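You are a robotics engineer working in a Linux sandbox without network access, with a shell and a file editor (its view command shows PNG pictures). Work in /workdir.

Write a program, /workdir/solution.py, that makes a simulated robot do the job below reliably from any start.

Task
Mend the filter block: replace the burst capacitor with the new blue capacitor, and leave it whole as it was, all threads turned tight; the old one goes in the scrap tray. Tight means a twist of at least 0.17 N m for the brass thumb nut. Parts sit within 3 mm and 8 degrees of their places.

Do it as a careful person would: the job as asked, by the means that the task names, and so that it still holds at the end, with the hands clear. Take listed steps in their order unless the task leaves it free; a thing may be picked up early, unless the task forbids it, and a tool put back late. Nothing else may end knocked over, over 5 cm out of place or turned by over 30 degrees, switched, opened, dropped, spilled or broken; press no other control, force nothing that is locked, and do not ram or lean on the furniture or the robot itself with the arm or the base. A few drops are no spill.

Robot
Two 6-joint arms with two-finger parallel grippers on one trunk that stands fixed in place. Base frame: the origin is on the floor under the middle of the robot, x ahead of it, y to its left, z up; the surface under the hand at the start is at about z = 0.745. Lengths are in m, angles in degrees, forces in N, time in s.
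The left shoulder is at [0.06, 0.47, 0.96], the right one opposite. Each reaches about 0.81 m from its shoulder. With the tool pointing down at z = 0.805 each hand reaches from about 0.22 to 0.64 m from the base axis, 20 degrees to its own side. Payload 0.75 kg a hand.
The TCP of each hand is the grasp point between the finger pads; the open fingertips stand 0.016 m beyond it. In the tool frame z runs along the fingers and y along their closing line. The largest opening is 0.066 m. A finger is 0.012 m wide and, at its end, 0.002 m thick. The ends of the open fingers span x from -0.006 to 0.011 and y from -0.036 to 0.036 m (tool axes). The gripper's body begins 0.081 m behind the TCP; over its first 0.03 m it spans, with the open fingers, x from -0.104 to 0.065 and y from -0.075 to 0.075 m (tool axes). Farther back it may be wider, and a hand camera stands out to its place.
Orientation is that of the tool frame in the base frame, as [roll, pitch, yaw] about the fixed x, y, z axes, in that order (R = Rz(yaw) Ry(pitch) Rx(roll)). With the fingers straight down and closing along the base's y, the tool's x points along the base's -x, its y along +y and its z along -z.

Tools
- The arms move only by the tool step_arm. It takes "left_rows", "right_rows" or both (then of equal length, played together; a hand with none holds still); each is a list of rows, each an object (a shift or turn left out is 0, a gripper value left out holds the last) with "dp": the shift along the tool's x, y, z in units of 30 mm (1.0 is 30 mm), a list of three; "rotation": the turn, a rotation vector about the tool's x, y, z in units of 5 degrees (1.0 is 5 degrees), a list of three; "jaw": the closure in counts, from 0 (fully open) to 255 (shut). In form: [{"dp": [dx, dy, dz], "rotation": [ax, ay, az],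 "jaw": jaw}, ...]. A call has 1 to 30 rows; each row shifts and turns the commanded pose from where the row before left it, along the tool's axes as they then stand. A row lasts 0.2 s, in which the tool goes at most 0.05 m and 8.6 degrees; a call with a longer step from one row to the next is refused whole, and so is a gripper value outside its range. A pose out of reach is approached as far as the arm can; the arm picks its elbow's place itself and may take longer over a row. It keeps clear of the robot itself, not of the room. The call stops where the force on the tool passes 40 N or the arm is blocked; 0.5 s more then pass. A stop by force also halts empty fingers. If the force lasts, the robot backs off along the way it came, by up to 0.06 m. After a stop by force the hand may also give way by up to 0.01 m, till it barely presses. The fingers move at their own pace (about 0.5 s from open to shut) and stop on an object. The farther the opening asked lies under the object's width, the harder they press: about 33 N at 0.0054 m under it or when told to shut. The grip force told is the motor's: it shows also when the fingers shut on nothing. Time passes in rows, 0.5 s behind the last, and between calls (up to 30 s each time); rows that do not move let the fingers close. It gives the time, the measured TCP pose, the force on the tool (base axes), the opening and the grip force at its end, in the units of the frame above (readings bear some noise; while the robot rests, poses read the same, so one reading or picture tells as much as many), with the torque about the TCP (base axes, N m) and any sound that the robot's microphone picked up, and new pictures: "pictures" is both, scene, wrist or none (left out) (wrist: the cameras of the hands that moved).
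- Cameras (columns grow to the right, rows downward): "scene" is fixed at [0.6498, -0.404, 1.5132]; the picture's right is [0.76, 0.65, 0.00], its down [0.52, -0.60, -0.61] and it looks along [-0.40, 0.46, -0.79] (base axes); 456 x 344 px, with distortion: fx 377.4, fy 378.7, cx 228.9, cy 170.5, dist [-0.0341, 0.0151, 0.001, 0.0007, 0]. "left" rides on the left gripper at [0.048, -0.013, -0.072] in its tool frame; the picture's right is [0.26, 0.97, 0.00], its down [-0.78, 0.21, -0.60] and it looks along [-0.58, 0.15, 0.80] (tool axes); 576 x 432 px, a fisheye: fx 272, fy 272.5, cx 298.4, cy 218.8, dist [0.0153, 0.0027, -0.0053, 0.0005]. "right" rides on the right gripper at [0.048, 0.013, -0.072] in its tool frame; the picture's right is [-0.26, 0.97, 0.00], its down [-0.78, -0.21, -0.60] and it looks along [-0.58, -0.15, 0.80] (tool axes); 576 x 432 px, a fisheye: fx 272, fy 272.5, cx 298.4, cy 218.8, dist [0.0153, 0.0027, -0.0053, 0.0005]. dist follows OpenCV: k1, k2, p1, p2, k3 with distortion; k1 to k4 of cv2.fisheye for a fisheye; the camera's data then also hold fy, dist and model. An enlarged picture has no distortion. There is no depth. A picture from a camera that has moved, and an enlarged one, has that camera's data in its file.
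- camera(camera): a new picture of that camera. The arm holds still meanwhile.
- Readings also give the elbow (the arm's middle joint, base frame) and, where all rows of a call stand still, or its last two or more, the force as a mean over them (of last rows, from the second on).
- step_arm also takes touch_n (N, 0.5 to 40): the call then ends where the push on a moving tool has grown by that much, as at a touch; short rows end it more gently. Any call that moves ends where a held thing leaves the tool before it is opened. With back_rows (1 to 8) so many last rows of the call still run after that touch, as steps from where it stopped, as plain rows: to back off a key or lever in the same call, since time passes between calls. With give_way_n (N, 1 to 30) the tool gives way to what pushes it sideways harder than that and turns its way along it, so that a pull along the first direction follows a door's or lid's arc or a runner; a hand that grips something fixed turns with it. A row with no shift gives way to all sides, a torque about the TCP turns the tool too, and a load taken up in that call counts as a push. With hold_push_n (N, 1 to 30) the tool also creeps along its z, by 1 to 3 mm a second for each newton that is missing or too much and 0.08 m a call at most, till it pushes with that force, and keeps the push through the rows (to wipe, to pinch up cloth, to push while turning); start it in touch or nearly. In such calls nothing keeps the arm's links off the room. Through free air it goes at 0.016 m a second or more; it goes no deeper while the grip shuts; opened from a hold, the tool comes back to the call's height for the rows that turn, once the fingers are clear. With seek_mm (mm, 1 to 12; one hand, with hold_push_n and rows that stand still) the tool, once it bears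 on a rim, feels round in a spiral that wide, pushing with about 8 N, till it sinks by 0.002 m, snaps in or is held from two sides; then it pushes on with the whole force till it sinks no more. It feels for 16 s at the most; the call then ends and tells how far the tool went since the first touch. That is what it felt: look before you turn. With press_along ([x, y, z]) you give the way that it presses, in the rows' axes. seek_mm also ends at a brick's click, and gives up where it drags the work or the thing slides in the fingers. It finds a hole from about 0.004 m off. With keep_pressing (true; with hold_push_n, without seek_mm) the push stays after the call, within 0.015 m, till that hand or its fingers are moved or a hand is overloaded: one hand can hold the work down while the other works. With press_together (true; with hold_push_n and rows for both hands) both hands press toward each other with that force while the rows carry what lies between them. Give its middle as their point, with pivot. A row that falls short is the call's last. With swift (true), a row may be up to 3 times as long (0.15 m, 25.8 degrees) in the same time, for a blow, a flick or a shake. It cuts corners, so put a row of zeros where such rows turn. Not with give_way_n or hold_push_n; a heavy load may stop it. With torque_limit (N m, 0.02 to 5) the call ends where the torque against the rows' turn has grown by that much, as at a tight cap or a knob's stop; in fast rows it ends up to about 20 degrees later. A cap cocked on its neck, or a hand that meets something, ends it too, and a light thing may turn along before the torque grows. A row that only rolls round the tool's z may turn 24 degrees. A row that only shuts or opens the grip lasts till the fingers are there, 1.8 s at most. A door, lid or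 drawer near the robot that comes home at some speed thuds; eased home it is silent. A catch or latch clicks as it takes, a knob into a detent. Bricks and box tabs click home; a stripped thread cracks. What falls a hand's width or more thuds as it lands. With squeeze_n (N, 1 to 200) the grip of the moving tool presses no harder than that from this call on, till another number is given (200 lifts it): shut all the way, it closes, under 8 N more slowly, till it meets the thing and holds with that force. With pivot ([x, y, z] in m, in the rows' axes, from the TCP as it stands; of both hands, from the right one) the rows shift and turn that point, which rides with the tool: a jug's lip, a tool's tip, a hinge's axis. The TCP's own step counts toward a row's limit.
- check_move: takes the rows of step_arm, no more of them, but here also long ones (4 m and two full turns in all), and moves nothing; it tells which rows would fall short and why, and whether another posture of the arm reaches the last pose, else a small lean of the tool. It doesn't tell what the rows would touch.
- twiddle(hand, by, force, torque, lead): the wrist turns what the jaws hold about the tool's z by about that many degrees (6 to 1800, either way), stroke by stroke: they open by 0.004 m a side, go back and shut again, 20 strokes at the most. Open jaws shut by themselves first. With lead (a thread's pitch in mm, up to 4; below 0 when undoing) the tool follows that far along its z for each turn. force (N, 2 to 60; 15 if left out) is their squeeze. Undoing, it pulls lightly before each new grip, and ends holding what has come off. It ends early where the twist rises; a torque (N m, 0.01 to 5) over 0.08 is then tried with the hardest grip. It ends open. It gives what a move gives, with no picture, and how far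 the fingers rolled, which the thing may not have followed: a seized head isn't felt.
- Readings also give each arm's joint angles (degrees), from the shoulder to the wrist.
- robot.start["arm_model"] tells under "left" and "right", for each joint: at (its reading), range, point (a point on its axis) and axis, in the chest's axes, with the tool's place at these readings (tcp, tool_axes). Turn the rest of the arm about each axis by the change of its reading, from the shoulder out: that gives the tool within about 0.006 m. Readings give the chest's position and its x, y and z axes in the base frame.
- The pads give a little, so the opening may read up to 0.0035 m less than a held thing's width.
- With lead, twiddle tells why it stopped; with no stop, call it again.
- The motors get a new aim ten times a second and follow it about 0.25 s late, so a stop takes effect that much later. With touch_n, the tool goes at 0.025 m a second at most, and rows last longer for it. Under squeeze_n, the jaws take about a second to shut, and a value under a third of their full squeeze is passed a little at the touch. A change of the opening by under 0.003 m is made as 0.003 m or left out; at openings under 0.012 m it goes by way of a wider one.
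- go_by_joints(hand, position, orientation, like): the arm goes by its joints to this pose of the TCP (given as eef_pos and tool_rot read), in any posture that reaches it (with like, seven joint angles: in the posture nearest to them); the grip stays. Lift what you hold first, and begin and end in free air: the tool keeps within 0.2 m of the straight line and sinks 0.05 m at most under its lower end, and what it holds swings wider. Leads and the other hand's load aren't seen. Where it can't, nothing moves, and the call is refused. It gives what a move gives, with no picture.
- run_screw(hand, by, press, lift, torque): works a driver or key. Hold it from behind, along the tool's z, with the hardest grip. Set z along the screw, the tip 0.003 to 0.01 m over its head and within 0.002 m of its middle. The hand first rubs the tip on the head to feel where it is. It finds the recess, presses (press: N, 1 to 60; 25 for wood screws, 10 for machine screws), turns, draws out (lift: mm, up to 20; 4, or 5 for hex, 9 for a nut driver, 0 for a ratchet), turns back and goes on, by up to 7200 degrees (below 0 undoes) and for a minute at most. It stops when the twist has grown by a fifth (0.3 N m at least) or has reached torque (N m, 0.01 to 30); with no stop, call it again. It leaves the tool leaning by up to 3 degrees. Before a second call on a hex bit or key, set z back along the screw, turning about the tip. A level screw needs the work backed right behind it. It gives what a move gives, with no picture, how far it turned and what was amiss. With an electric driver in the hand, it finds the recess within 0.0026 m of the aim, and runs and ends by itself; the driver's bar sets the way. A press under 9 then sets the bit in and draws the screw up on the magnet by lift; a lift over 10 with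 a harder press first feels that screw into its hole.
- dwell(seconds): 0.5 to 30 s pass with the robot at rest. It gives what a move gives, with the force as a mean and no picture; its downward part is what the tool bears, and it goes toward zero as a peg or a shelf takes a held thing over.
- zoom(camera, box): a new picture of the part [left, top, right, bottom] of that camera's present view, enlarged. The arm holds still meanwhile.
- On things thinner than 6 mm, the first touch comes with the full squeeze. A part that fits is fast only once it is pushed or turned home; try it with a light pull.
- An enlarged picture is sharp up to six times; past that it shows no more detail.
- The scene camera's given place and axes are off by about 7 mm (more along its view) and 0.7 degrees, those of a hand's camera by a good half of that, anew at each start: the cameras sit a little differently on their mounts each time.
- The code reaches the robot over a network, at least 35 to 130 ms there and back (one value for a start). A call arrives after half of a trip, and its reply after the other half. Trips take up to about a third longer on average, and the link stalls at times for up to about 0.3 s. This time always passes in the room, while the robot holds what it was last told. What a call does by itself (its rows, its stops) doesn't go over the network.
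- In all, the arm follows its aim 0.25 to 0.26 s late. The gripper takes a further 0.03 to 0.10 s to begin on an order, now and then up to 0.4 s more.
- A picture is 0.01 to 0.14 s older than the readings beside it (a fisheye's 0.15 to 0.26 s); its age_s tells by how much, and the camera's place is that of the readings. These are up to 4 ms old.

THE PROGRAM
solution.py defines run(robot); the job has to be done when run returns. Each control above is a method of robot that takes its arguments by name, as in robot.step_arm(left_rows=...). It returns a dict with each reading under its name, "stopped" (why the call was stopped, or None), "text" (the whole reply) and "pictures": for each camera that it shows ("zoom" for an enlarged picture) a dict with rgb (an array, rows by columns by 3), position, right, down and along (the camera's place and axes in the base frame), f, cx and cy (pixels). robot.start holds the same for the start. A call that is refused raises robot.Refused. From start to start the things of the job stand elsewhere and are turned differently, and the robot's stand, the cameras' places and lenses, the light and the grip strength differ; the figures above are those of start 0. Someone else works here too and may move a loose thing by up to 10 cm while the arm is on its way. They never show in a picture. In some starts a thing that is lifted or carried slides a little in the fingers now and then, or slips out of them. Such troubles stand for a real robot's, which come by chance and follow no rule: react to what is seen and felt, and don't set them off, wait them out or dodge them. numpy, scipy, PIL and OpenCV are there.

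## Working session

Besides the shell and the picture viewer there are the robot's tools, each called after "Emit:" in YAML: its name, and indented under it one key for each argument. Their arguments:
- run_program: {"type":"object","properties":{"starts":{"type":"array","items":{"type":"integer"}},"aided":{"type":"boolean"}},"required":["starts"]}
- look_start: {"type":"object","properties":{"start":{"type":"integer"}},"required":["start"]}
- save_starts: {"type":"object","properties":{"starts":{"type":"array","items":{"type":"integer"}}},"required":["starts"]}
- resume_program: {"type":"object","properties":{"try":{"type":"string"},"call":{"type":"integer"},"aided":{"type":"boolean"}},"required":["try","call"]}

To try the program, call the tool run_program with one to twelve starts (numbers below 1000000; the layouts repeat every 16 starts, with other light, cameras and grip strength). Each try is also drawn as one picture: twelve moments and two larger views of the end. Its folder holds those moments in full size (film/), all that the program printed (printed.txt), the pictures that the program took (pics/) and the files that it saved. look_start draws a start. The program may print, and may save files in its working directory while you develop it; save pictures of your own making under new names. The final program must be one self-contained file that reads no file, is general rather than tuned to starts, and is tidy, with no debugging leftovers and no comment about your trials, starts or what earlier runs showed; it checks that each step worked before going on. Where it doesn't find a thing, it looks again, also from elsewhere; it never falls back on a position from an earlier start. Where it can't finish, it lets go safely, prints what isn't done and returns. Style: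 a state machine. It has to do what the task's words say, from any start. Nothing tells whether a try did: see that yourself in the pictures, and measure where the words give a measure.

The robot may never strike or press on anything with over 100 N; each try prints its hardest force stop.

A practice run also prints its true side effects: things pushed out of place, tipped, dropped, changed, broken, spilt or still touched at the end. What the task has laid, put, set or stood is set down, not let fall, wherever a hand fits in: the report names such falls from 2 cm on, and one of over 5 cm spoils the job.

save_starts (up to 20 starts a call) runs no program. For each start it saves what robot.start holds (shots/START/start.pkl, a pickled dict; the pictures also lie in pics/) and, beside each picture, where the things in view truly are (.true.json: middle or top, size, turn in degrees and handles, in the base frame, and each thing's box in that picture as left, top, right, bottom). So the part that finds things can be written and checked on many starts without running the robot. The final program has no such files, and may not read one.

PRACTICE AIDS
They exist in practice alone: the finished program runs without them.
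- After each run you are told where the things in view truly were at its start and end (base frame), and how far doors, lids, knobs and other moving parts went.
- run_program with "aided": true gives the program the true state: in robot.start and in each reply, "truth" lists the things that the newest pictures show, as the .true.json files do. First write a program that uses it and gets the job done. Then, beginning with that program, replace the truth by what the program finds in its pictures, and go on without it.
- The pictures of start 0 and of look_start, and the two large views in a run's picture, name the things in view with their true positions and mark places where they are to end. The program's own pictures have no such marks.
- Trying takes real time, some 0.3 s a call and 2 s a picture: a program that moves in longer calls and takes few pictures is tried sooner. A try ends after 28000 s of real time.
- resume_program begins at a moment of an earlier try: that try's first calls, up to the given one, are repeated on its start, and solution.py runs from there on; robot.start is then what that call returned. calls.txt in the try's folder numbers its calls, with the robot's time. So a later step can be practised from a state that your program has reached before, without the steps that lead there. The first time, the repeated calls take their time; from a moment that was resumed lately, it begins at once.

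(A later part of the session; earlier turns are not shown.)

```bash
cd /workdir && cat src/50_bench.py
```

```text
# ---------------------------------------------------------------- finding and handling parts

SAFE_Z = 52.0                   # the TCP travels at this height, or higher with the cover
AREA = (-200, 170, -380, 380)   # where loose parts are looked for
VIEWS = [downward((x, y, 130)) for x in (-30, 70) for y in (0, -115, 115, -230, 230)]
STRAIN = 60.0                   # about that of a finger that grazes something
SLIDES = ((0, 0), (6, 0), (-6, 0), (12, 0), (0, 15), (0, -15), (18, 0))     # how a held part may slide and tilt


class Bench:
    """What is known of the things on the board, and the ways of handling them."""

    def __init__(self, robot):
        self.link = Link(robot)
        self.arms = [Arm(self.link, 'left'), Arm(self.link, 'right')]
        self.nuts = [Nut('left nut', shift(y=STUD_Y)), Nut('right nut', shift(y=-STUD_Y))]
        self.cover = Cover('cover', SAME)
        self.fitted = [Capacitor('capacitor', None, shift(0, y, SLOT_Z)) for y in SLOTS]
        self.new = Capacitor('new capacitor', 'blue')
        self.tray = Tray('scrap tray')
        self.parts = [*self.nuts, self.cover, *self.fitted, self.new, self.tray]
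        self.bearable = STRAIN              # the strain that a plan may have; more when there is no other way
        self.bad_spots = []                 # where the fingers or a part met something unseen

    def solids(self, but=None):
        return [solid.moved(part.place) for part in self.parts if part is not but and part.pose is not None
                for solid in part.solids]

    def load(self, arm):
        return next((part for part in self.parts if part.arm is arm), None)

    # seeing

    def landmarks(self):
        """The model of the block, with the capacitors that are known to be in its clips."""
        solids, cover = self.solids() + STUDS, self.cover.pose if self.cover.seated else None
        fitted = [(part.pose, self.model(part, part.pose)) for part in (*self.fitted, self.new)
                  if part.seated and part.colour == 'blue' and cover is None]

        def edges(eye):
            found = block_edges(eye, solids, cover)
            for at, model in fitted:
                more = model(apply(inv(at), eye))
                found = found + more[(abs(more.points[:, 0]) < 13) | (more.points[:, 2] > 6)].moved(at)
            return found
        return edges

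    def model(self, part, at):
        """The edges of a part at about this pose, less those behind other parts."""
        solids = [solid.moved(inv(at)) for solid in self.solids(part)]
        return lambda eye: part.edges(eye).unhidden(eye, solids)

    def look(self, arm, needed=False):
        """Take a picture and, if the block is in it, put the arm's readings right by it."""
        picture, known = arm.picture(), bool(arm.sightings)
        for slack in [(4, 4, 3, 0.6, 0.6, 1)] * known + [(15, 15, 10, 4, 4, 4)] * (needed or not known):
            fit = search(picture, self.landmarks(), SAME, slack, 2.5 * slack[0], pivot=picture.tool[:3, 3])
            picture.spread = fit.spread[:3].max() if fit.share > 0.6 else math.inf
            if picture.spread < 4:
                arm.correct(picture, fit.pose)
                return picture
        if needed:
            raise Trouble(f'the {arm.name} camera cannot make out the block')
        return picture

    def resting(self, part, at):
        """The level pose in which a part would lie at this place."""
        solids = [*GROUND, *FIXTURES, *([CLIPS, *self.solids(part)] if part.small else [])]
        height = max(solid.top_at(at[:3, 3]) for solid in solids if solid not in STUDS)
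        return shift(*at[:2, 3], height + part.rest) @ spin(heading(at))

    def lose(self, part):
        """Note that a part has to be looked for, near its last place."""
        part.lay(self.resting(part, part.place))
        part.lost = True

    def mark_known(self, part, picture):
        """Mark the known things in a picture that have a colour of this part."""
        others = [other.showy() for other in self.parts if other is not part and not other.lost
                  and {patch[0] for patch in other.patches} & {patch[0] for patch in part.patches}]
        picture.paint('known', [CHOKE.corners(), *others], 1)

    def places(self, part, picture):
        """Level poses in which a part may be lying, the likeliest first."""
        if part.pose is not None:
            yield self.resting(part, part.pose)
        self.mark_known(part, picture)
        heights = [surface + part.rest + part.patch_z for surface in (BOARD_Z, PLATE_Z, TABLE_Z, 0.0, -20.0)]
        spots = [(score - (0 if part.pose is None else distance(at, part.pose) / 1000), at @ shift(z=-part.patch_z))
                 for height in heights for score, at in likely_poses(picture, part.patches, AREA, height, part.yaws)
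                 if score > 0.1]
        for _, at in sorted(spots, key=lambda spot: -spot[0]):
            if abs(self.resting(part, at)[2, 3] - at[2, 3]) < 7:
                yield from (at @ spin(twist) for twist in part.twists)

    def recognise(self, part, picture):
        """Note where a part that lies about is, if it is in the picture that was just taken."""
        best, found, tried = 0.58, None, []
        for at in self.places(part, picture):
            fit = search(picture, self.model(part, at), at, (6, 6, min(1 + picture.spread, 4), *part.play), 8)
            if fit.share > best:
                best, found = fit.share, fit.pose
            if distance(at, picture.tool) < 150 and all(distance(at, other) > 15 for other in tried):
                tried.append(at)
            if best > 0.78 or part.tumbled:
                break
        if best <= 0.78 and part.tumbles and (found is None or part.lost or part.tumbled):
            if any(self.examine(part, picture.arm, at) for at in tried[:4]):
                return True
        if found is not None:
            part.lay(found)
        return found is not None

    def examine(self, part, arm, at):
        """Look closely for a part that may have tumbled near this level pose."""
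        picture = arm.close_up(at @ shift(*part.middle), part.size + 22)
        self.mark_known(part, picture)
        best, found = 0.5, None
        for tumble in [inv(at) @ part.pose, *part.tumbles] if part.tumbled else part.tumbles:
            model = self.model(part, at @ tumble)
            fit = search(picture, lambda eye: model(apply(inv(tumble), eye)).moved(tumble), at,
                         (10, 10, 10, *part.sway), 18, pivot=apply(tumble, part.middle))
            seen = fit.pose @ tumble
            mistaken = part in self.nuts and colours(picture, 'known', apply(seen, [part.middle]))[0] > 0
            if fit.share > best and part.looks_right(picture, seen) and not mistaken:
                best, found = fit.share, seen
            if best > 0.8:
                break
        if found is not None:
            part.lay(found)
            part.tumbled = lean(found) > 6 or abs(self.resting(part, found)[2, 3] - found[2, 3]) > 4
        return found is not None

    def nearest(self, tool):
        return min(self.arms, key=lambda arm: arm.span(tool))

    def survey(self, view):
        """A picture by the hand that is nearest to a pose, from there."""
        arm = self.nearest(view)
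        self.travel(arm, arm.eased(view), OPEN if self.load(arm) is None else None)
        return self.look(arm)

    def find(self, part):
        """Look for a part from one place after another, the likeliest first; gives the picture with it."""
        near = SAME if part.pose is None else part.pose
        for view in sorted(VIEWS, key=lambda view: distance(view @ shift(-10), near)):
            if self.nearest(view).span(view) < EASY_SPAN + 80:
                picture = self.survey(view)
                if self.recognise(part, picture):
                    return picture
        raise Trouble(f'the {part.name} is nowhere to be seen')

    def regard(self, part):
        """See how a part sits in the fingers; False if it cannot be made out."""
        arm, held, pinch = part.arm, part.held, np.array(part.pinch[1])
        self.check_grip(part)
        edges = part.edges(apply(inv(held), arm.mount[:3, 3]))
        picture = arm.picture(apply(part.place, edges.points[norm(edges.points, axis=1) < 45] * 1.2))
        best, found = 0.37, None
        for slide, tilt in SLIDES:
            guess = picture.tool @ shift(*pinch + slide * UP) @ spin(tilt, Y) @ shift(*-pinch)
            fit = search(picture, lambda eye: part.edges(apply(inv(held), eye)).moved(held), guess,
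                         (4, 0.7, 3, 1, 5, 1), 6, 0.65, pivot=pinch, reaches=(30, 18, 10, 6, 6))
            if fit.share > best + 0.05:
                best, found = fit.share, fit.pose
            if best > 0.75:
                break
        if found is not None:
            part.held = inv(picture.tool) @ found @ held
        return found is not None

    # choosing

    def obstacles(self, part):
        return [*FIXTURES, *self.solids(part), *self.bad_spots]

    def strain(self, arm, tool, part, solids):
        """How awkward a tool pose is; infinite if it cannot be had."""
        if tool[2, 2] > -math.cos(math.radians(MAX_LEAN)) or norm((apply(tool, arm.wrist) - arm.chest)[:2]) < TRUNK:
            return math.inf
        span, (bend, roll) = max(arm.span(tool), arm.span(shift(z=part.lift) @ tool)), np.abs(arm.wrist_joints(tool))
        if span > MAX_SPAN or roll > MAX_ROLL or not 25 < bend < 115:
            return math.inf
        finger = FINGER_POINTS + [0, part.opening / 2, 0]
        points, body = apply(tool, np.vstack([finger, finger * [1, -1, 1], BODY_POINTS])), -len(BODY_POINTS)
        gaps = np.min([solid.clearance(points) for solid in (*GROUND, *solids)], axis=0)
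        room = min(gaps[:body].min(), gaps[body:].min() - 8, CLUTTER.clearance(points[body:]).min() - 8,
                   BODY.moved(tool).clearance([(0, y, STUD_TOP) for y in (-STUD_Y, STUD_Y)]).min() - 8)
        return lean(tool) / 4 + max(0.0, span - 580) / 4 + roll / 100 + max(0.0, 4 - room) ** 3

    def best_goal(self, arm, part, held, goals):
        """The least strain with which a part, held so, gets to one of the goals, and that goal."""
        solids, best = self.obstacles(part), (math.inf, None)
        for goal in sorted(goals, key=lambda goal: lean(goal @ inv(held))):
            tool = goal @ inv(held)
            if lean(tool) / 4 >= best[0]:
                break
            best = min(best, (self.strain(arm, tool, part, solids), goal), key=lambda pair: pair[0])
        return best

    def plan(self, part, goals):
        """The arm and the tool pose with which to take a part to one of the goals, with its pose in
        the tool; None if no arm can."""
        solids, grips = self.obstacles(part), part.grips()
        off_middle = [norm(apply(grip, part.pinch[1]) - part.pinch[0]) for grip in grips]
        options = [(self.strain(arm, at @ grip, part, solids) + off_middle[k] / 2 + off, arm, at, k)
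                   for arm in self.arms for at, off in part.ways_up() for k, grip in enumerate(grips)]
        least, best, onward = self.bearable, None, {}
        for strain, arm, at, k in sorted(options, key=lambda option: option[0]):
            if strain >= least:
                break
            if (arm, k) not in onward:
                onward[arm, k] = self.best_goal(arm, part, inv(grips[k]), goals)[0]
            if strain + onward[arm, k] < least:
                least, best = strain + onward[arm, k], (arm, at @ grips[k], inv(grips[k]))
        return best

    def free_spots(self, part, arms, kept=()):
        """Goals at the best free place on the board that these arms can reach."""
        solids, body = [*self.obstacles(part), *kept], part.solids[0]
        foot = np.vstack([*level_grid(-1, 1, -1, 1, 0, 0.25)]) * body.high + body.low[2] * UP + 4 * UP
        places = np.vstack([*level_grid(*BOARD, BOARD_Z + part.rest, 5)])
        costs = norm(places[:, :2] - part.place[:2, 3], axis=1) / 40
        for arm in arms:
            spans = norm(places + (0, 0, 215) - arm.points[1] - arm.error[:3], axis=1)
            costs = costs + np.maximum(spans - 565, 0) / 3
        options = []
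        for yaw in (0, 90, -90):
            points = places[:, None] + apply(spin(yaw), foot)
            room = np.min([solid.clearance(points).min(1) for solid in solids], axis=0)
            margin = np.minimum(points[..., :2] - BOARD[::2], BOARD[1::2] - points[..., :2]).min((1, 2))
            total = costs + abs(yaw) / 90 + sum((np.maximum(wanted - had, 0) / unit) ** 2 for had, wanted, unit in
                                                ((room, 36, 9), (room, 14, 2), (margin, 12, 7)))
            total[(room < 8) | (margin < part.margin)] = math.inf
            options.append((total.min(), shift(*places[total.argmin()]) @ spin(yaw)))
        cost, spot = min(options, key=lambda option: option[0])
        return part.ways_down(spot) if cost < 45 else []

    # moving

    def travel(self, arm, target, jaw=None):
        """Take a hand to a pose, over everything on the board and with the other hand out of the way."""
        for other in self.arms:
            if other is not arm and distance(other.pose, other.home) > 40:
                self.cross(other, other.home)
        self.cross(arm, target, jaw)

    def cross(self, arm, target, jaw=None):
        load = self.load(arm)
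        height, step = SAFE_Z + 12 * (load is self.cover), 30.0 if load is None else 18.0
        arm.recall(target)
        way = difference(target, arm.pose)
        if norm(way[:2]) > 12 or norm(way[3:]) > 15:
            for end in (arm.pose, target):
                if end[2, 3] < height - 5:
                    arm.go(arm.eased(shift(z=height - end[2, 3]) @ end), step)
        arm.go(arm.eased(target, MAX_SPAN), step, jaw=jaw, rest=2)
        if load is not None:
            self.check_grip(load)

    def check_grip(self, part):
        if part.arm.gap < part.width - 6:
            self.lose(part)
            raise Trouble(f'the {part.name} is not in the fingers')

    def pick(self, part, goals):
        """Take hold of a part and lift it, so that it can go to one of the goals; False if no arm can."""
        for _ in range(5):
            if part.lost:
                self.find(part)
            plan = self.plan(part, goals)
            if plan is None:
                return False
            arm, tool, held = plan
            tool = self.close_in(arm, part, inv(part.pose) @ tool)
            if tool is not None:
                break
        else:
            raise Trouble(f'the {part.name} does not stay in sight')
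        self.enclose(arm, part, tool, 20)
        off = (inv(arm.pose) @ tool)[:3, 3]
        self.take(arm, part, FULL_GRIP)
        part.arm, part.held, self.bearable = arm, shift(off[0], 0, off[2]) @ held, STRAIN
        self.lift(part)
        return True

    def close_in(self, arm, part, grip):
        """Bring the open fingers just over a part.  Gives the tool pose for the grip, or None if the
        part is not quite where it was thought."""
        expected = part.pose
        for height in (48, 24):
            self.travel(arm, arm.eased(part.pose @ grip @ shift(z=-height), MAX_SPAN), part.opening)
            picture = self.look(arm, part.seated)
            if not part.seated and not self.recognise(part, picture):
                self.lose(part)
                return None
            miss = difference(part.pose, expected)
            if norm(miss[:3]) > 9 or norm(miss[3:]) > 10:
                return None
        return part.pose @ grip

    def enclose(self, arm, part, tool, height):
        """Bring the open fingers round a part, from this height along their own direction."""
        arm.settle(tool @ shift(z=-height), 1.1, 4.0, 3)
        for _ in range(3):
            if (inv(arm.pose) @ tool)[2, 3] < 1.5:
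                break
            arm.move(tool, 3, touch_n=8, rest=1)
        if (inv(arm.pose) @ tool)[2, 3] > 4:
            if not part.seated:
                self.bad_spots += [Solid((0, y - 2, TIP), (8, y + 2, TIP + 8), frame=arm.pose)
                                   for y in (-arm.gap / 2, arm.gap / 2)]
            raise Trouble(f'the fingers met something beside the {part.name}')
        arm.settle(tool, 1.6, 2.2, 4)

    def take(self, arm, part, force):
        if not part.width - 3 < arm.grip(0, force) < part.width + 4:
            if part in self.nuts or not part.seated:
                self.lose(part)
            raise Trouble(f'the fingers did not close on the {part.name}')

    def lift(self, part):
        arm, start = part.arm, part.arm.pose[2, 3]
        for _ in range(3):
            left = start + part.lift - arm.pose[2, 3]
            if left < 3 or arm.rise(left + 4, 2.5):
                break
        if arm.pose[2, 3] < start + part.lift / 2:
            arm.slacken(1)
            part.arm = None
            raise Trouble(f'the {part.name} does not come away')
        part.seated = False
        self.check_grip(part)

    def hold(self, part, goals):
        """Get a part into a hand that can take it to one of the goals; gives the best of them."""
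        for _ in range(5):
            if part.arm is not None or self.pick(part, goals):
                goal = self.best_goal(part.arm, part, part.held, goals)[1]
                if goal is not None:
                    return goal
            if not any(self.lay_down(part, arms) for arms in (self.arms, self.arms[:1], self.arms[1:])):
                break
        self.bad_spots.clear()
        self.bearable = min(4 * self.bearable, 16 * STRAIN)
        if part.arm is None and not part.seated:
            self.lose(part)
        raise Trouble(f'neither hand can take the {part.name} where it has to go')

    def lay_down(self, part, arms):
        """Lay a part on a free place that these arms can reach; False if that cannot be done."""
        spots = self.free_spots(part, arms)
        if part.arm is None and not self.pick(part, spots):
            return False
        goal = self.best_goal(part.arm, part, part.held, spots)[1]
        if goal is not None:
            self.set_down(part, goal)
        return goal is not None

    def release(self, part):
        arm = part.arm
        arm.grip(part.opening)
        part.lay(part.place)
        arm.go(arm.eased(arm.pose @ shift(z=-24), MAX_SPAN), 6)

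    def set_down(self, part, goal):
        """Lower a part till it touches at about the height of its goal, and let go."""
        arm = part.arm

        def tool(height=0.0):
            return arm.eased(shift(z=height) @ goal @ inv(part.held), MAX_SPAN)

        self.travel(arm, tool(26))
        self.look(arm)
        self.regard(part)
        arm.settle(tool(14), 3.0, 6.0, 2)
        for force in (4, 7):
            stopped = arm.sink(arm.pose[2, 3] - tool()[2, 3] + 20, touch_n=force)
            self.check_grip(part)
            if stopped and arm.pose[2, 3] - tool()[2, 3] < 7 + lean(tool()) / 6 + 4 * part.balked:
                self.release(part)
                return part.lay(self.resting(part, part.pose))
            self.regard(part)
        part.balked += 1
        self.bad_spots += [solid.moved(goal) for solid in part.solids]
        raise Trouble(f'the {part.name} did not come to rest where it should')

    def line_up(self, part, goal, height, within):
        """Bring a held part to this height over its goal."""
        arm, above = part.arm, shift(z=height) @ goal
        self.travel(arm, arm.eased(shift(z=14) @ above @ inv(part.held), MAX_SPAN))
        for _ in range(3):
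            self.look(arm)
            if not self.regard(part):
                raise Trouble(f'the {part.name} cannot be made out in the fingers')
            miss = difference(above, part.place)
            if norm(miss[:2]) < 1.3 * within and abs(miss[2]) < 3 and norm(miss[3:]) < 2:
                return
            arm.settle(above @ inv(part.held), within)

    def insert(self, part, goals, height, catch, seek):
        """Lower a part from this height over one of the goals till it is past what it may catch on,
        catch above the goal, feeling for the way where it does.  Gives that goal."""
        goal = self.hold(part, goals)
        arm = part.arm
        for _ in range(3):
            self.line_up(part, goal, height, 0.8)
            arm.sink(height + 16, 1.5, touch_n=4)
            for width in (None, seek):
                if part.place[2, 3] - goal[2, 3] > catch:
                    arm.press(5, width)
            self.check_grip(part)
            if self.regard(part) and part.place[2, 3] - goal[2, 3] <= catch:
                return goal
            arm.rise(goal[2, 3] + height + 4 - part.place[2, 3], 4)
        raise Trouble(f'the {part.name} does not go into its place')
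```

```bash
cd /workdir && cat src/60_job.py
```

```text
# ---------------------------------------------------------------- the job

STROKE = 2 * MAX_ROLL
TIGHT, TIGHT_ENOUGH = 0.26, 0.21    # N m, over the 0.17 that is asked for; the second if the grip slips
MEETING = (340, 0, 1000)            # where the hands meet, from the floor under the robot
TRIES = 8                           # for each state and part


class Job(Bench):
    """The states of the job.  Each gives the next one, and may be entered again after trouble."""

    def __init__(self, robot):
        super().__init__(robot)
        self.part = None                    # the one that is being worked on
        self.old = self.slot = self.interrupted = None
        self.scrapped = False

    def run(self):
        state, troubles = self.find_the_block, Counter()
        while state is not None:
            try:
                state = state()
            except SETBACKS as trouble:
                print(f'{state.__name__}: {trouble}')
                troubles[state, self.part] += 1
                self.interrupted = self.interrupted if state == self.recover else state
                state = self.recover if troubles[state, self.part] < TRIES else self.give_up

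    # getting one's bearings

    def find_the_block(self):
        for picture in self.first_pictures():
            block = find_block(picture)
            if block is not None:
                self.link.origin = self.link.origin @ shift(*block[:2, 3]) @ spin(heading(block))
                self.arms = [Arm(self.link, arm.name) for arm in self.arms]
                return self.get_ready
        raise Trouble('the filter block is nowhere to be seen')

    def first_pictures(self):
        yield Picture(self.link.start['pictures']['scene'], self.link.origin)
        for arm in self.arms:
            self.cross(arm, arm.home)
        yield Picture(self.link.call('camera', camera='scene')['pictures']['scene'], self.link.origin)
        for arm, x in itertools.product(self.arms, (330, 430)):
            self.travel(arm, arm.eased(downward((x, arm.side * 90, 190))))
            yield arm.picture()

    def get_ready(self):
        """Set both hand cameras right, and see that the new capacitor and the tray are there."""
        for arm, part in zip(self.arms, (self.new, self.tray)):
            for x, y, z in ((-30, 170, 110), (-10, 130, 90), (-60, 210, 130)):
                self.travel(arm, arm.eased(downward((x, arm.side * y, z))), OPEN)
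                if not arm.calibrated:
                    arm.calibrate()
                picture = self.look(arm)
                if arm.calibrated and arm.sightings:
                    break
            else:
                raise Trouble(f'the {arm.name} camera cannot be set right')
            self.recognise(part, picture)
        for part in (self.tray, self.new):
            if part.lost:
                self.find(part)
        self.part = self.nuts[0]
        return self.undo_nut

    # working a nut on its stud

    def nut_grip(self, arm, nut, yaw):
        return arm.eased(nut.home @ shift(z=nut.height) @ spin(yaw) @ nut.grips()[0], MAX_SPAN)

    def reach_round(self, nut, sense):
        """Set the open fingers round the nut, wound back for a stroke in this sense; gives the arm."""
        arm = self.nearest(nut.home @ nut.grips()[0])
        for height in (30, 16):
            self.travel(arm, arm.eased(shift(z=height) @ self.nut_grip(arm, nut, 0), MAX_SPAN), nut.opening)
            self.look(arm, True)
        arm.roll(arm.roll_left(-sense))
        self.enclose(arm, nut, self.nut_grip(arm, nut, heading(arm.pose) - 180), 14)
        return arm

    def regrip(self, arm, nut, sense, force):
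        """Take a fresh hold of the nut, with the wrist wound back for a stroke in this sense."""
        if arm.gap < nut.opening - 5:
            arm.grip(nut.opening)
            arm.settle(self.nut_grip(arm, nut, heading(arm.pose) - 180), 2.0, 2.5, 2)
            if arm.roll(arm.roll_left(-sense), torque_limit=0.3):
                raise Trouble(f'the fingers met something beside the {nut.name}')
            arm.settle(self.nut_grip(arm, nut, heading(arm.pose) - 180), 1.3, 2.5, 2)
        self.take(arm, nut, force)

    def comes_off(self, arm, nut):
        """Pull lightly at the gripped nut, and keep it in the hand if its thread does not hold it."""
        start = arm.pose[2, 3]
        for force in (6, 9):
            arm.rise(start + nut.lift - arm.pose[2, 3], 2, touch_n=force)
            if arm.pose[2, 3] > start + 8:
                nut.arm, nut.held, nut.seated, nut.cocked = arm, inv(nut.grips()[0]), False, False
                return True
        return False

    # opening the block

    def undo_nut(self):
        """The nut resists again at the end of its thread, so the strokes near there are slow."""
        nut = self.part
        arm = self.reach_round(nut, -1)
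        for _ in range(12):
            self.regrip(arm, nut, -1, FULL_GRIP)
            start, rise = arm.joints[5], min(THREAD - nut.height, PITCH * STROKE / 360)
            last, stiff = (nut.turns + STROKE / 360) * PITCH > THREAD, nut.tight or nut.cocked
            stopped = arm.roll(-STROKE, rise, 8 if last else 23.5, torque_limit=0.8 if stiff else 0.15)
            nut.turns, nut.tight = nut.turns + abs(arm.joints[5] - start) / 360, False
            if (stopped or last) and self.comes_off(arm, nut):
                return self.seat_nut if self.new.seated else self.put_aside
        raise Trouble(f'the {nut.name} does not come off')

    def put_aside(self):
        """Lay a nut or the cover on the board; the nuts keep off the places that suit the cover."""
        part = self.part
        if part is self.cover and part.seated:
            self.find(self.new)     # it may have been moved to where the cover is to go
        kept = [solid.moved(spot) for arm in self.arms if part is not self.cover
                for spot in self.free_spots(self.cover, [arm]) for solid in self.cover.solids]
        spots = [spot for arm in ([part.arm] if part.arm else self.arms) for spot in self.free_spots(part, [arm], kept)]
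        self.set_down(part, self.hold(part, spots))
        self.part = next((part for part in (*self.nuts, self.cover) if part.seated), None)
        if self.part is None:
            return self.inspect
        return self.put_aside if self.part is self.cover else self.undo_nut

    def inspect(self):
        """Tell the burst capacitor from the sound ones, and which way the red ends point."""
        for x, z in ((15, 55), (30, 70), (0, 80)):
            picture = self.survey(downward((x, 0, z)))
            blues = [np.nanmedian(colours(picture, 'blue', level_grid(-12, 12, y - 6, y + 6, SLOT_Z + 10, 1)))
                     for y in SLOTS]
            reds = [[np.nanmedian(colours(picture, 'red', level_grid(x - 1, x + 1, y - 6, y + 6, SLOT_Z + 10, 1)))
                     for x in (-18, 18)] for y in SLOTS]
            order = np.argsort(blues)
            forward = [reds[k][1] - reds[k][0] for k in order[1:]]
            if picture.spread < 2 and blues[order[1]] - blues[order[0]] > 0.2 and forward[0] * forward[1] > 0.04:
                for part in self.fitted:
                    part.colour, part.pose = 'blue', part.home @ spin(180 * (forward[0] < 0))
                self.part = self.old = self.fitted[order[0]]
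                self.old.name, self.old.colour, self.slot = 'burst capacitor', 'yellow', self.old.pose
                return self.scrap_old
        raise Trouble('no burst capacitor can be made out')

    # the exchange

    def tray_goals(self):
        return [self.tray.pose @ shift(x, y, 11 + 19 * math.sin(math.radians(abs(tilt)))) @ spin(yaw) @ spin(tilt, Y)
                for tilt in range(-30, 31, 10) for yaw in range(0, 360, 30)
                for x, y in ((0, 0), (-13, -23), (-13, 23), (13, -23), (13, 23))]

    def tray_view(self):
        return downward(self.tray.pose[:3, 3] + (-10, 0, 150))

    def scrap_old(self):
        old, tray = self.old, self.tray
        for _ in range(3):
            self.hold(old, self.tray_goals())
            arm, expected = old.arm, tray.pose
            self.travel(arm, arm.eased(self.tray_view(), MAX_SPAN))
            if not self.recognise(tray, self.look(arm)):
                self.find(tray)
            elif distance(tray.pose, expected) < 15:
                break
        self.set_down(old, self.hold(old, self.tray_goals()))
        return self.check_tray

    def check_tray(self):
        old, tray = self.old, self.tray
        picture = self.survey(self.tray_view())
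        if not self.recognise(tray, picture):
            picture = self.find(tray)
        yellow = colours(picture, 'yellow', apply(tray.pose, level_grid(-38, 38, -48, 48, 11, 2)))
        if (yellow > np.nanmedian(yellow) + 0.08).sum() < 60:
            self.find(old)
            if (abs(apply(inv(tray.pose), old.pose[:3, 3])) > (45, 55, 20)).any():
                raise Trouble(f'the {old.name} is not in the {tray.name}')
        self.scrapped, self.part = True, self.new
        return self.seat_new

    def seat_new(self):
        new = self.new
        self.link.heard = ''
        goal = self.insert(new, new.alike(self.slot), 21, 11, 3)
        for force in (15, 24):
            if 'snap' not in self.link.heard:
                high = new.place[2, 3] - goal[2, 3]
                if high > 5:
                    new.arm.settle(shift(z=high) @ goal @ inv(new.held), 1.2, tries=3)
                new.arm.press(force)
        if not (self.regard(new) or 'snap' in self.link.heard) or new.place[2, 3] > goal[2, 3] + 3.5:
            raise Trouble(f'the {new.name} does not snap into its clips')
        self.release(new)
        new.seat(self.slot)
        self.part = self.cover
        return self.seat_cover

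    # closing the block

    def seat_cover(self):
        cover = self.cover
        self.hold(cover, [cover.home])
        if cover.arm.gap > cover.width + 1.5:
            raise Trouble(f'the {cover.name} is askew in the fingers')
        self.insert(cover, [cover.home], 24, 3, 5)
        cover.arm.press(4)
        self.release(cover)
        pictures = (self.survey(downward((x, 0, z))) for x, z in ((0, 80), (-25, 100), (20, 65)))
        if not any(picture.spread < 2 and self.recognise(cover, picture) for picture in pictures):
            self.lose(cover)
        if cover.lost or max(distance(cover.pose, cover.home), cover.pose[2, 3]) > 3:
            raise Trouble(f'the {cover.name} does not sit on the block')
        cover.seat(shift(*cover.pose[:2, 3]) @ spin(heading(cover.pose)))
        self.part = self.nuts[0]
        return self.seat_nut

    def seat_nut(self):
        nut = self.part
        self.insert(nut, nut.alike(nut.home @ shift(z=THREAD)), 13, 3.2, 3)
        if nut.place[2, 3] < THREAD - 1.5:      # the right way up, it stops at the start of its thread
            nut.upside_down = True
            raise Trouble(f'the {nut.name} is upside down')
        self.release(nut)
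        nut.seat(nut.home)
        nut.turns = THREAD / PITCH
        return self.tighten_nut

    def turn_nut(self):
        """Turn a nut over by passing it to the other hand, which faces the first."""
        nut, giver = self.part, self.part.arm
        taker = next(arm for arm in self.arms if arm is not giver)
        meeting = inv(self.link.origin) @ shift(*MEETING) @ spin(-90 * giver.side, X)
        self.travel(giver, giver.least_wound([meeting @ spin(yaw) @ inv(nut.held) for yaw in range(0, 360, 90)]))
        try:
            self.take_over(taker, nut)
        finally:
            empty = taker if nut.arm is giver else giver
            empty.grip(nut.opening)
            empty.go(empty.pose @ shift(z=-70), 10)
        return self.seat_nut

    def take_over(self, arm, nut):
        """Close in, look by look, on a nut that the other hand holds out, and grip it."""
        grip = nut.grips()[0] @ shift(-2)
        seen = arm.least_wound([nut.place @ nut.OVER @ spin(yaw) @ grip for yaw in (-90, 90)]) @ inv(grip)
        self.cross(arm, seen @ grip @ shift(-30, 0, -90), OPEN)
        for doubt, back in ((70, 45), (10, 20), (6, 8), (6, 0)):
            fit = self.sight_face(arm, seen @ shift(z=10.7), doubt)
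            if fit.share > 0.5:
                seen = fit.pose @ shift(z=-10.7)
            elif back > 10:
                raise Trouble(f'the {nut.name} cannot be made out in the other hand')
            arm.settle(seen @ grip @ shift(z=-back), 1.2, 1.2, 4)
        if abs(arm.grip(0, FULL_GRIP) - nut.width) > 3:
            raise Trouble(f'the fingers did not close on the {nut.name}')
        nut.arm, nut.held, nut.upside_down = arm, inv(arm.pose) @ seen, False

    def sight_face(self, arm, face, doubt):
        """The best fit of a nut's face that is held out to a hand, up to doubt from where it is expected."""
        picture = arm.close_up(face, 26 + doubt)
        fits = []
        for measure in ('yellow', 'light'):     # its face may glare
            rim = circle((0, 0, 0), 12.6, measure).outline(apply(inv(face), picture.camera[:3, 3]), slant=-0.1)
            spots = likely_poses(picture, [(measure, -8, 8, -8, 8)], (-doubt, doubt, -doubt, doubt), 0, (0,), 3, face)
            fits += [Fit(picture, lambda eye: rim, guess, (8, 8, 8, 2, 2, 0))
                     for guess in (face, *(at for score, at in spots if score > 0.05))]
        return max(fits, key=lambda fit: fit.share)

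    def tighten_nut(self):
        """Run the nut down with a light grip that slips when it bears, then turn it tight with a hard one."""
        nut = self.part
        arm = self.reach_round(nut, 1)
        while True:
            self.regrip(arm, nut, 1, LIGHT_GRIP)
            start, drop = arm.joints[5], min(nut.height, PITCH * STROKE / 360)
            bears = arm.roll(STROKE, -drop, torque_limit=0.1)
            nut.turns -= abs(arm.joints[5] - start) / 360
            if bears or nut.turns < -1.5:
                self.regrip(arm, nut, 1, FULL_GRIP)
                if arm.roll(90, 0, 3, torque_limit=TIGHT if nut.turns > -2.5 else TIGHT_ENOUGH):
                    break
                nut.turns -= 90 / 360
                if nut.turns < -4.5:
                    nut.turns = THREAD / PITCH if self.comes_off(arm, nut) else 0.0
                    raise Trouble(f'the {nut.name} does not get tight')
        if nut.turns > 1.5:
            nut.cocked = True
            raise Trouble(f'the {nut.name} binds before it is down')
        nut.tight = True
        arm.grip(nut.opening)
        arm.rise(30)
        self.part = next((nut for nut in self.nuts if not nut.tight), None)
        return self.finish if self.part is None else self.seat_nut

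    # trouble and the end

    def back_off(self):
        """Note what has left the fingers, and get the hands up into free air."""
        self.link.call('dwell', seconds=1.0)
        for arm in self.arms:
            if self.load(arm) is not None:
                with suppress(Trouble):
                    self.check_grip(self.load(arm))
            if arm.pose[2, 3] < SAFE_Z - 5:
                if self.load(arm) is None and arm.gap > 8:
                    arm.grip(min(arm.gap + 10, OPEN))
                arm.rise(SAFE_Z - arm.pose[2, 3], 5)

    def recover(self):
        """Take the job up again where things now stand."""
        self.back_off()
        part, closing = self.part, self.new.seated
        if part in self.nuts and part.lost:
            self.find(part)
        if part in self.nuts and part.upside_down and part.arm is not None:
            return self.turn_nut
        if self.interrupted in (self.seat_new, self.seat_cover, self.seat_nut) and part.arm is not None:
            self.lay_down(part, [part.arm])     # a fresh grip may serve better
        if part in self.nuts:
            if part.arm is None and distance(part.pose, part.home) < 4:
                part.seat(part.home)
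                return self.tighten_nut if closing and not part.cocked else self.undo_nut
            return self.seat_nut if closing else self.put_aside
        if part is not None and part is self.old:
            return self.check_tray if part.lost else self.scrap_old
        return self.interrupted

    def give_up(self):
        """Lay down what is in the hands, and tell what is left to do."""
        with suppress(*SETBACKS):
            self.back_off()
        for part in self.parts:
            with suppress(*SETBACKS):
                if part.arm is not None:
                    self.lay_down(part, [part.arm])
            with suppress(*SETBACKS):
                if part.arm is not None:
                    part.arm.sink(part.place[2, 3] - TABLE_Z + 10, touch_n=7)
                    self.release(part)
        for done, task in ((self.scrapped, 'the burst capacitor is not in the scrap tray'),
                           (self.new.seated, 'the new capacitor is not in its clips'),
                           (self.cover.seated, 'the cover is not on the block'),
                           *((nut.tight, f'the {nut.name} is not tight') for nut in self.nuts)):
            if not done:
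                print(f'Not done: {task}')
        return self.finish

    def finish(self):
        for arm in self.arms:
            with suppress(*SETBACKS):
                self.cross(arm, arm.home)


def run(robot):
    Job(robot).run()
```

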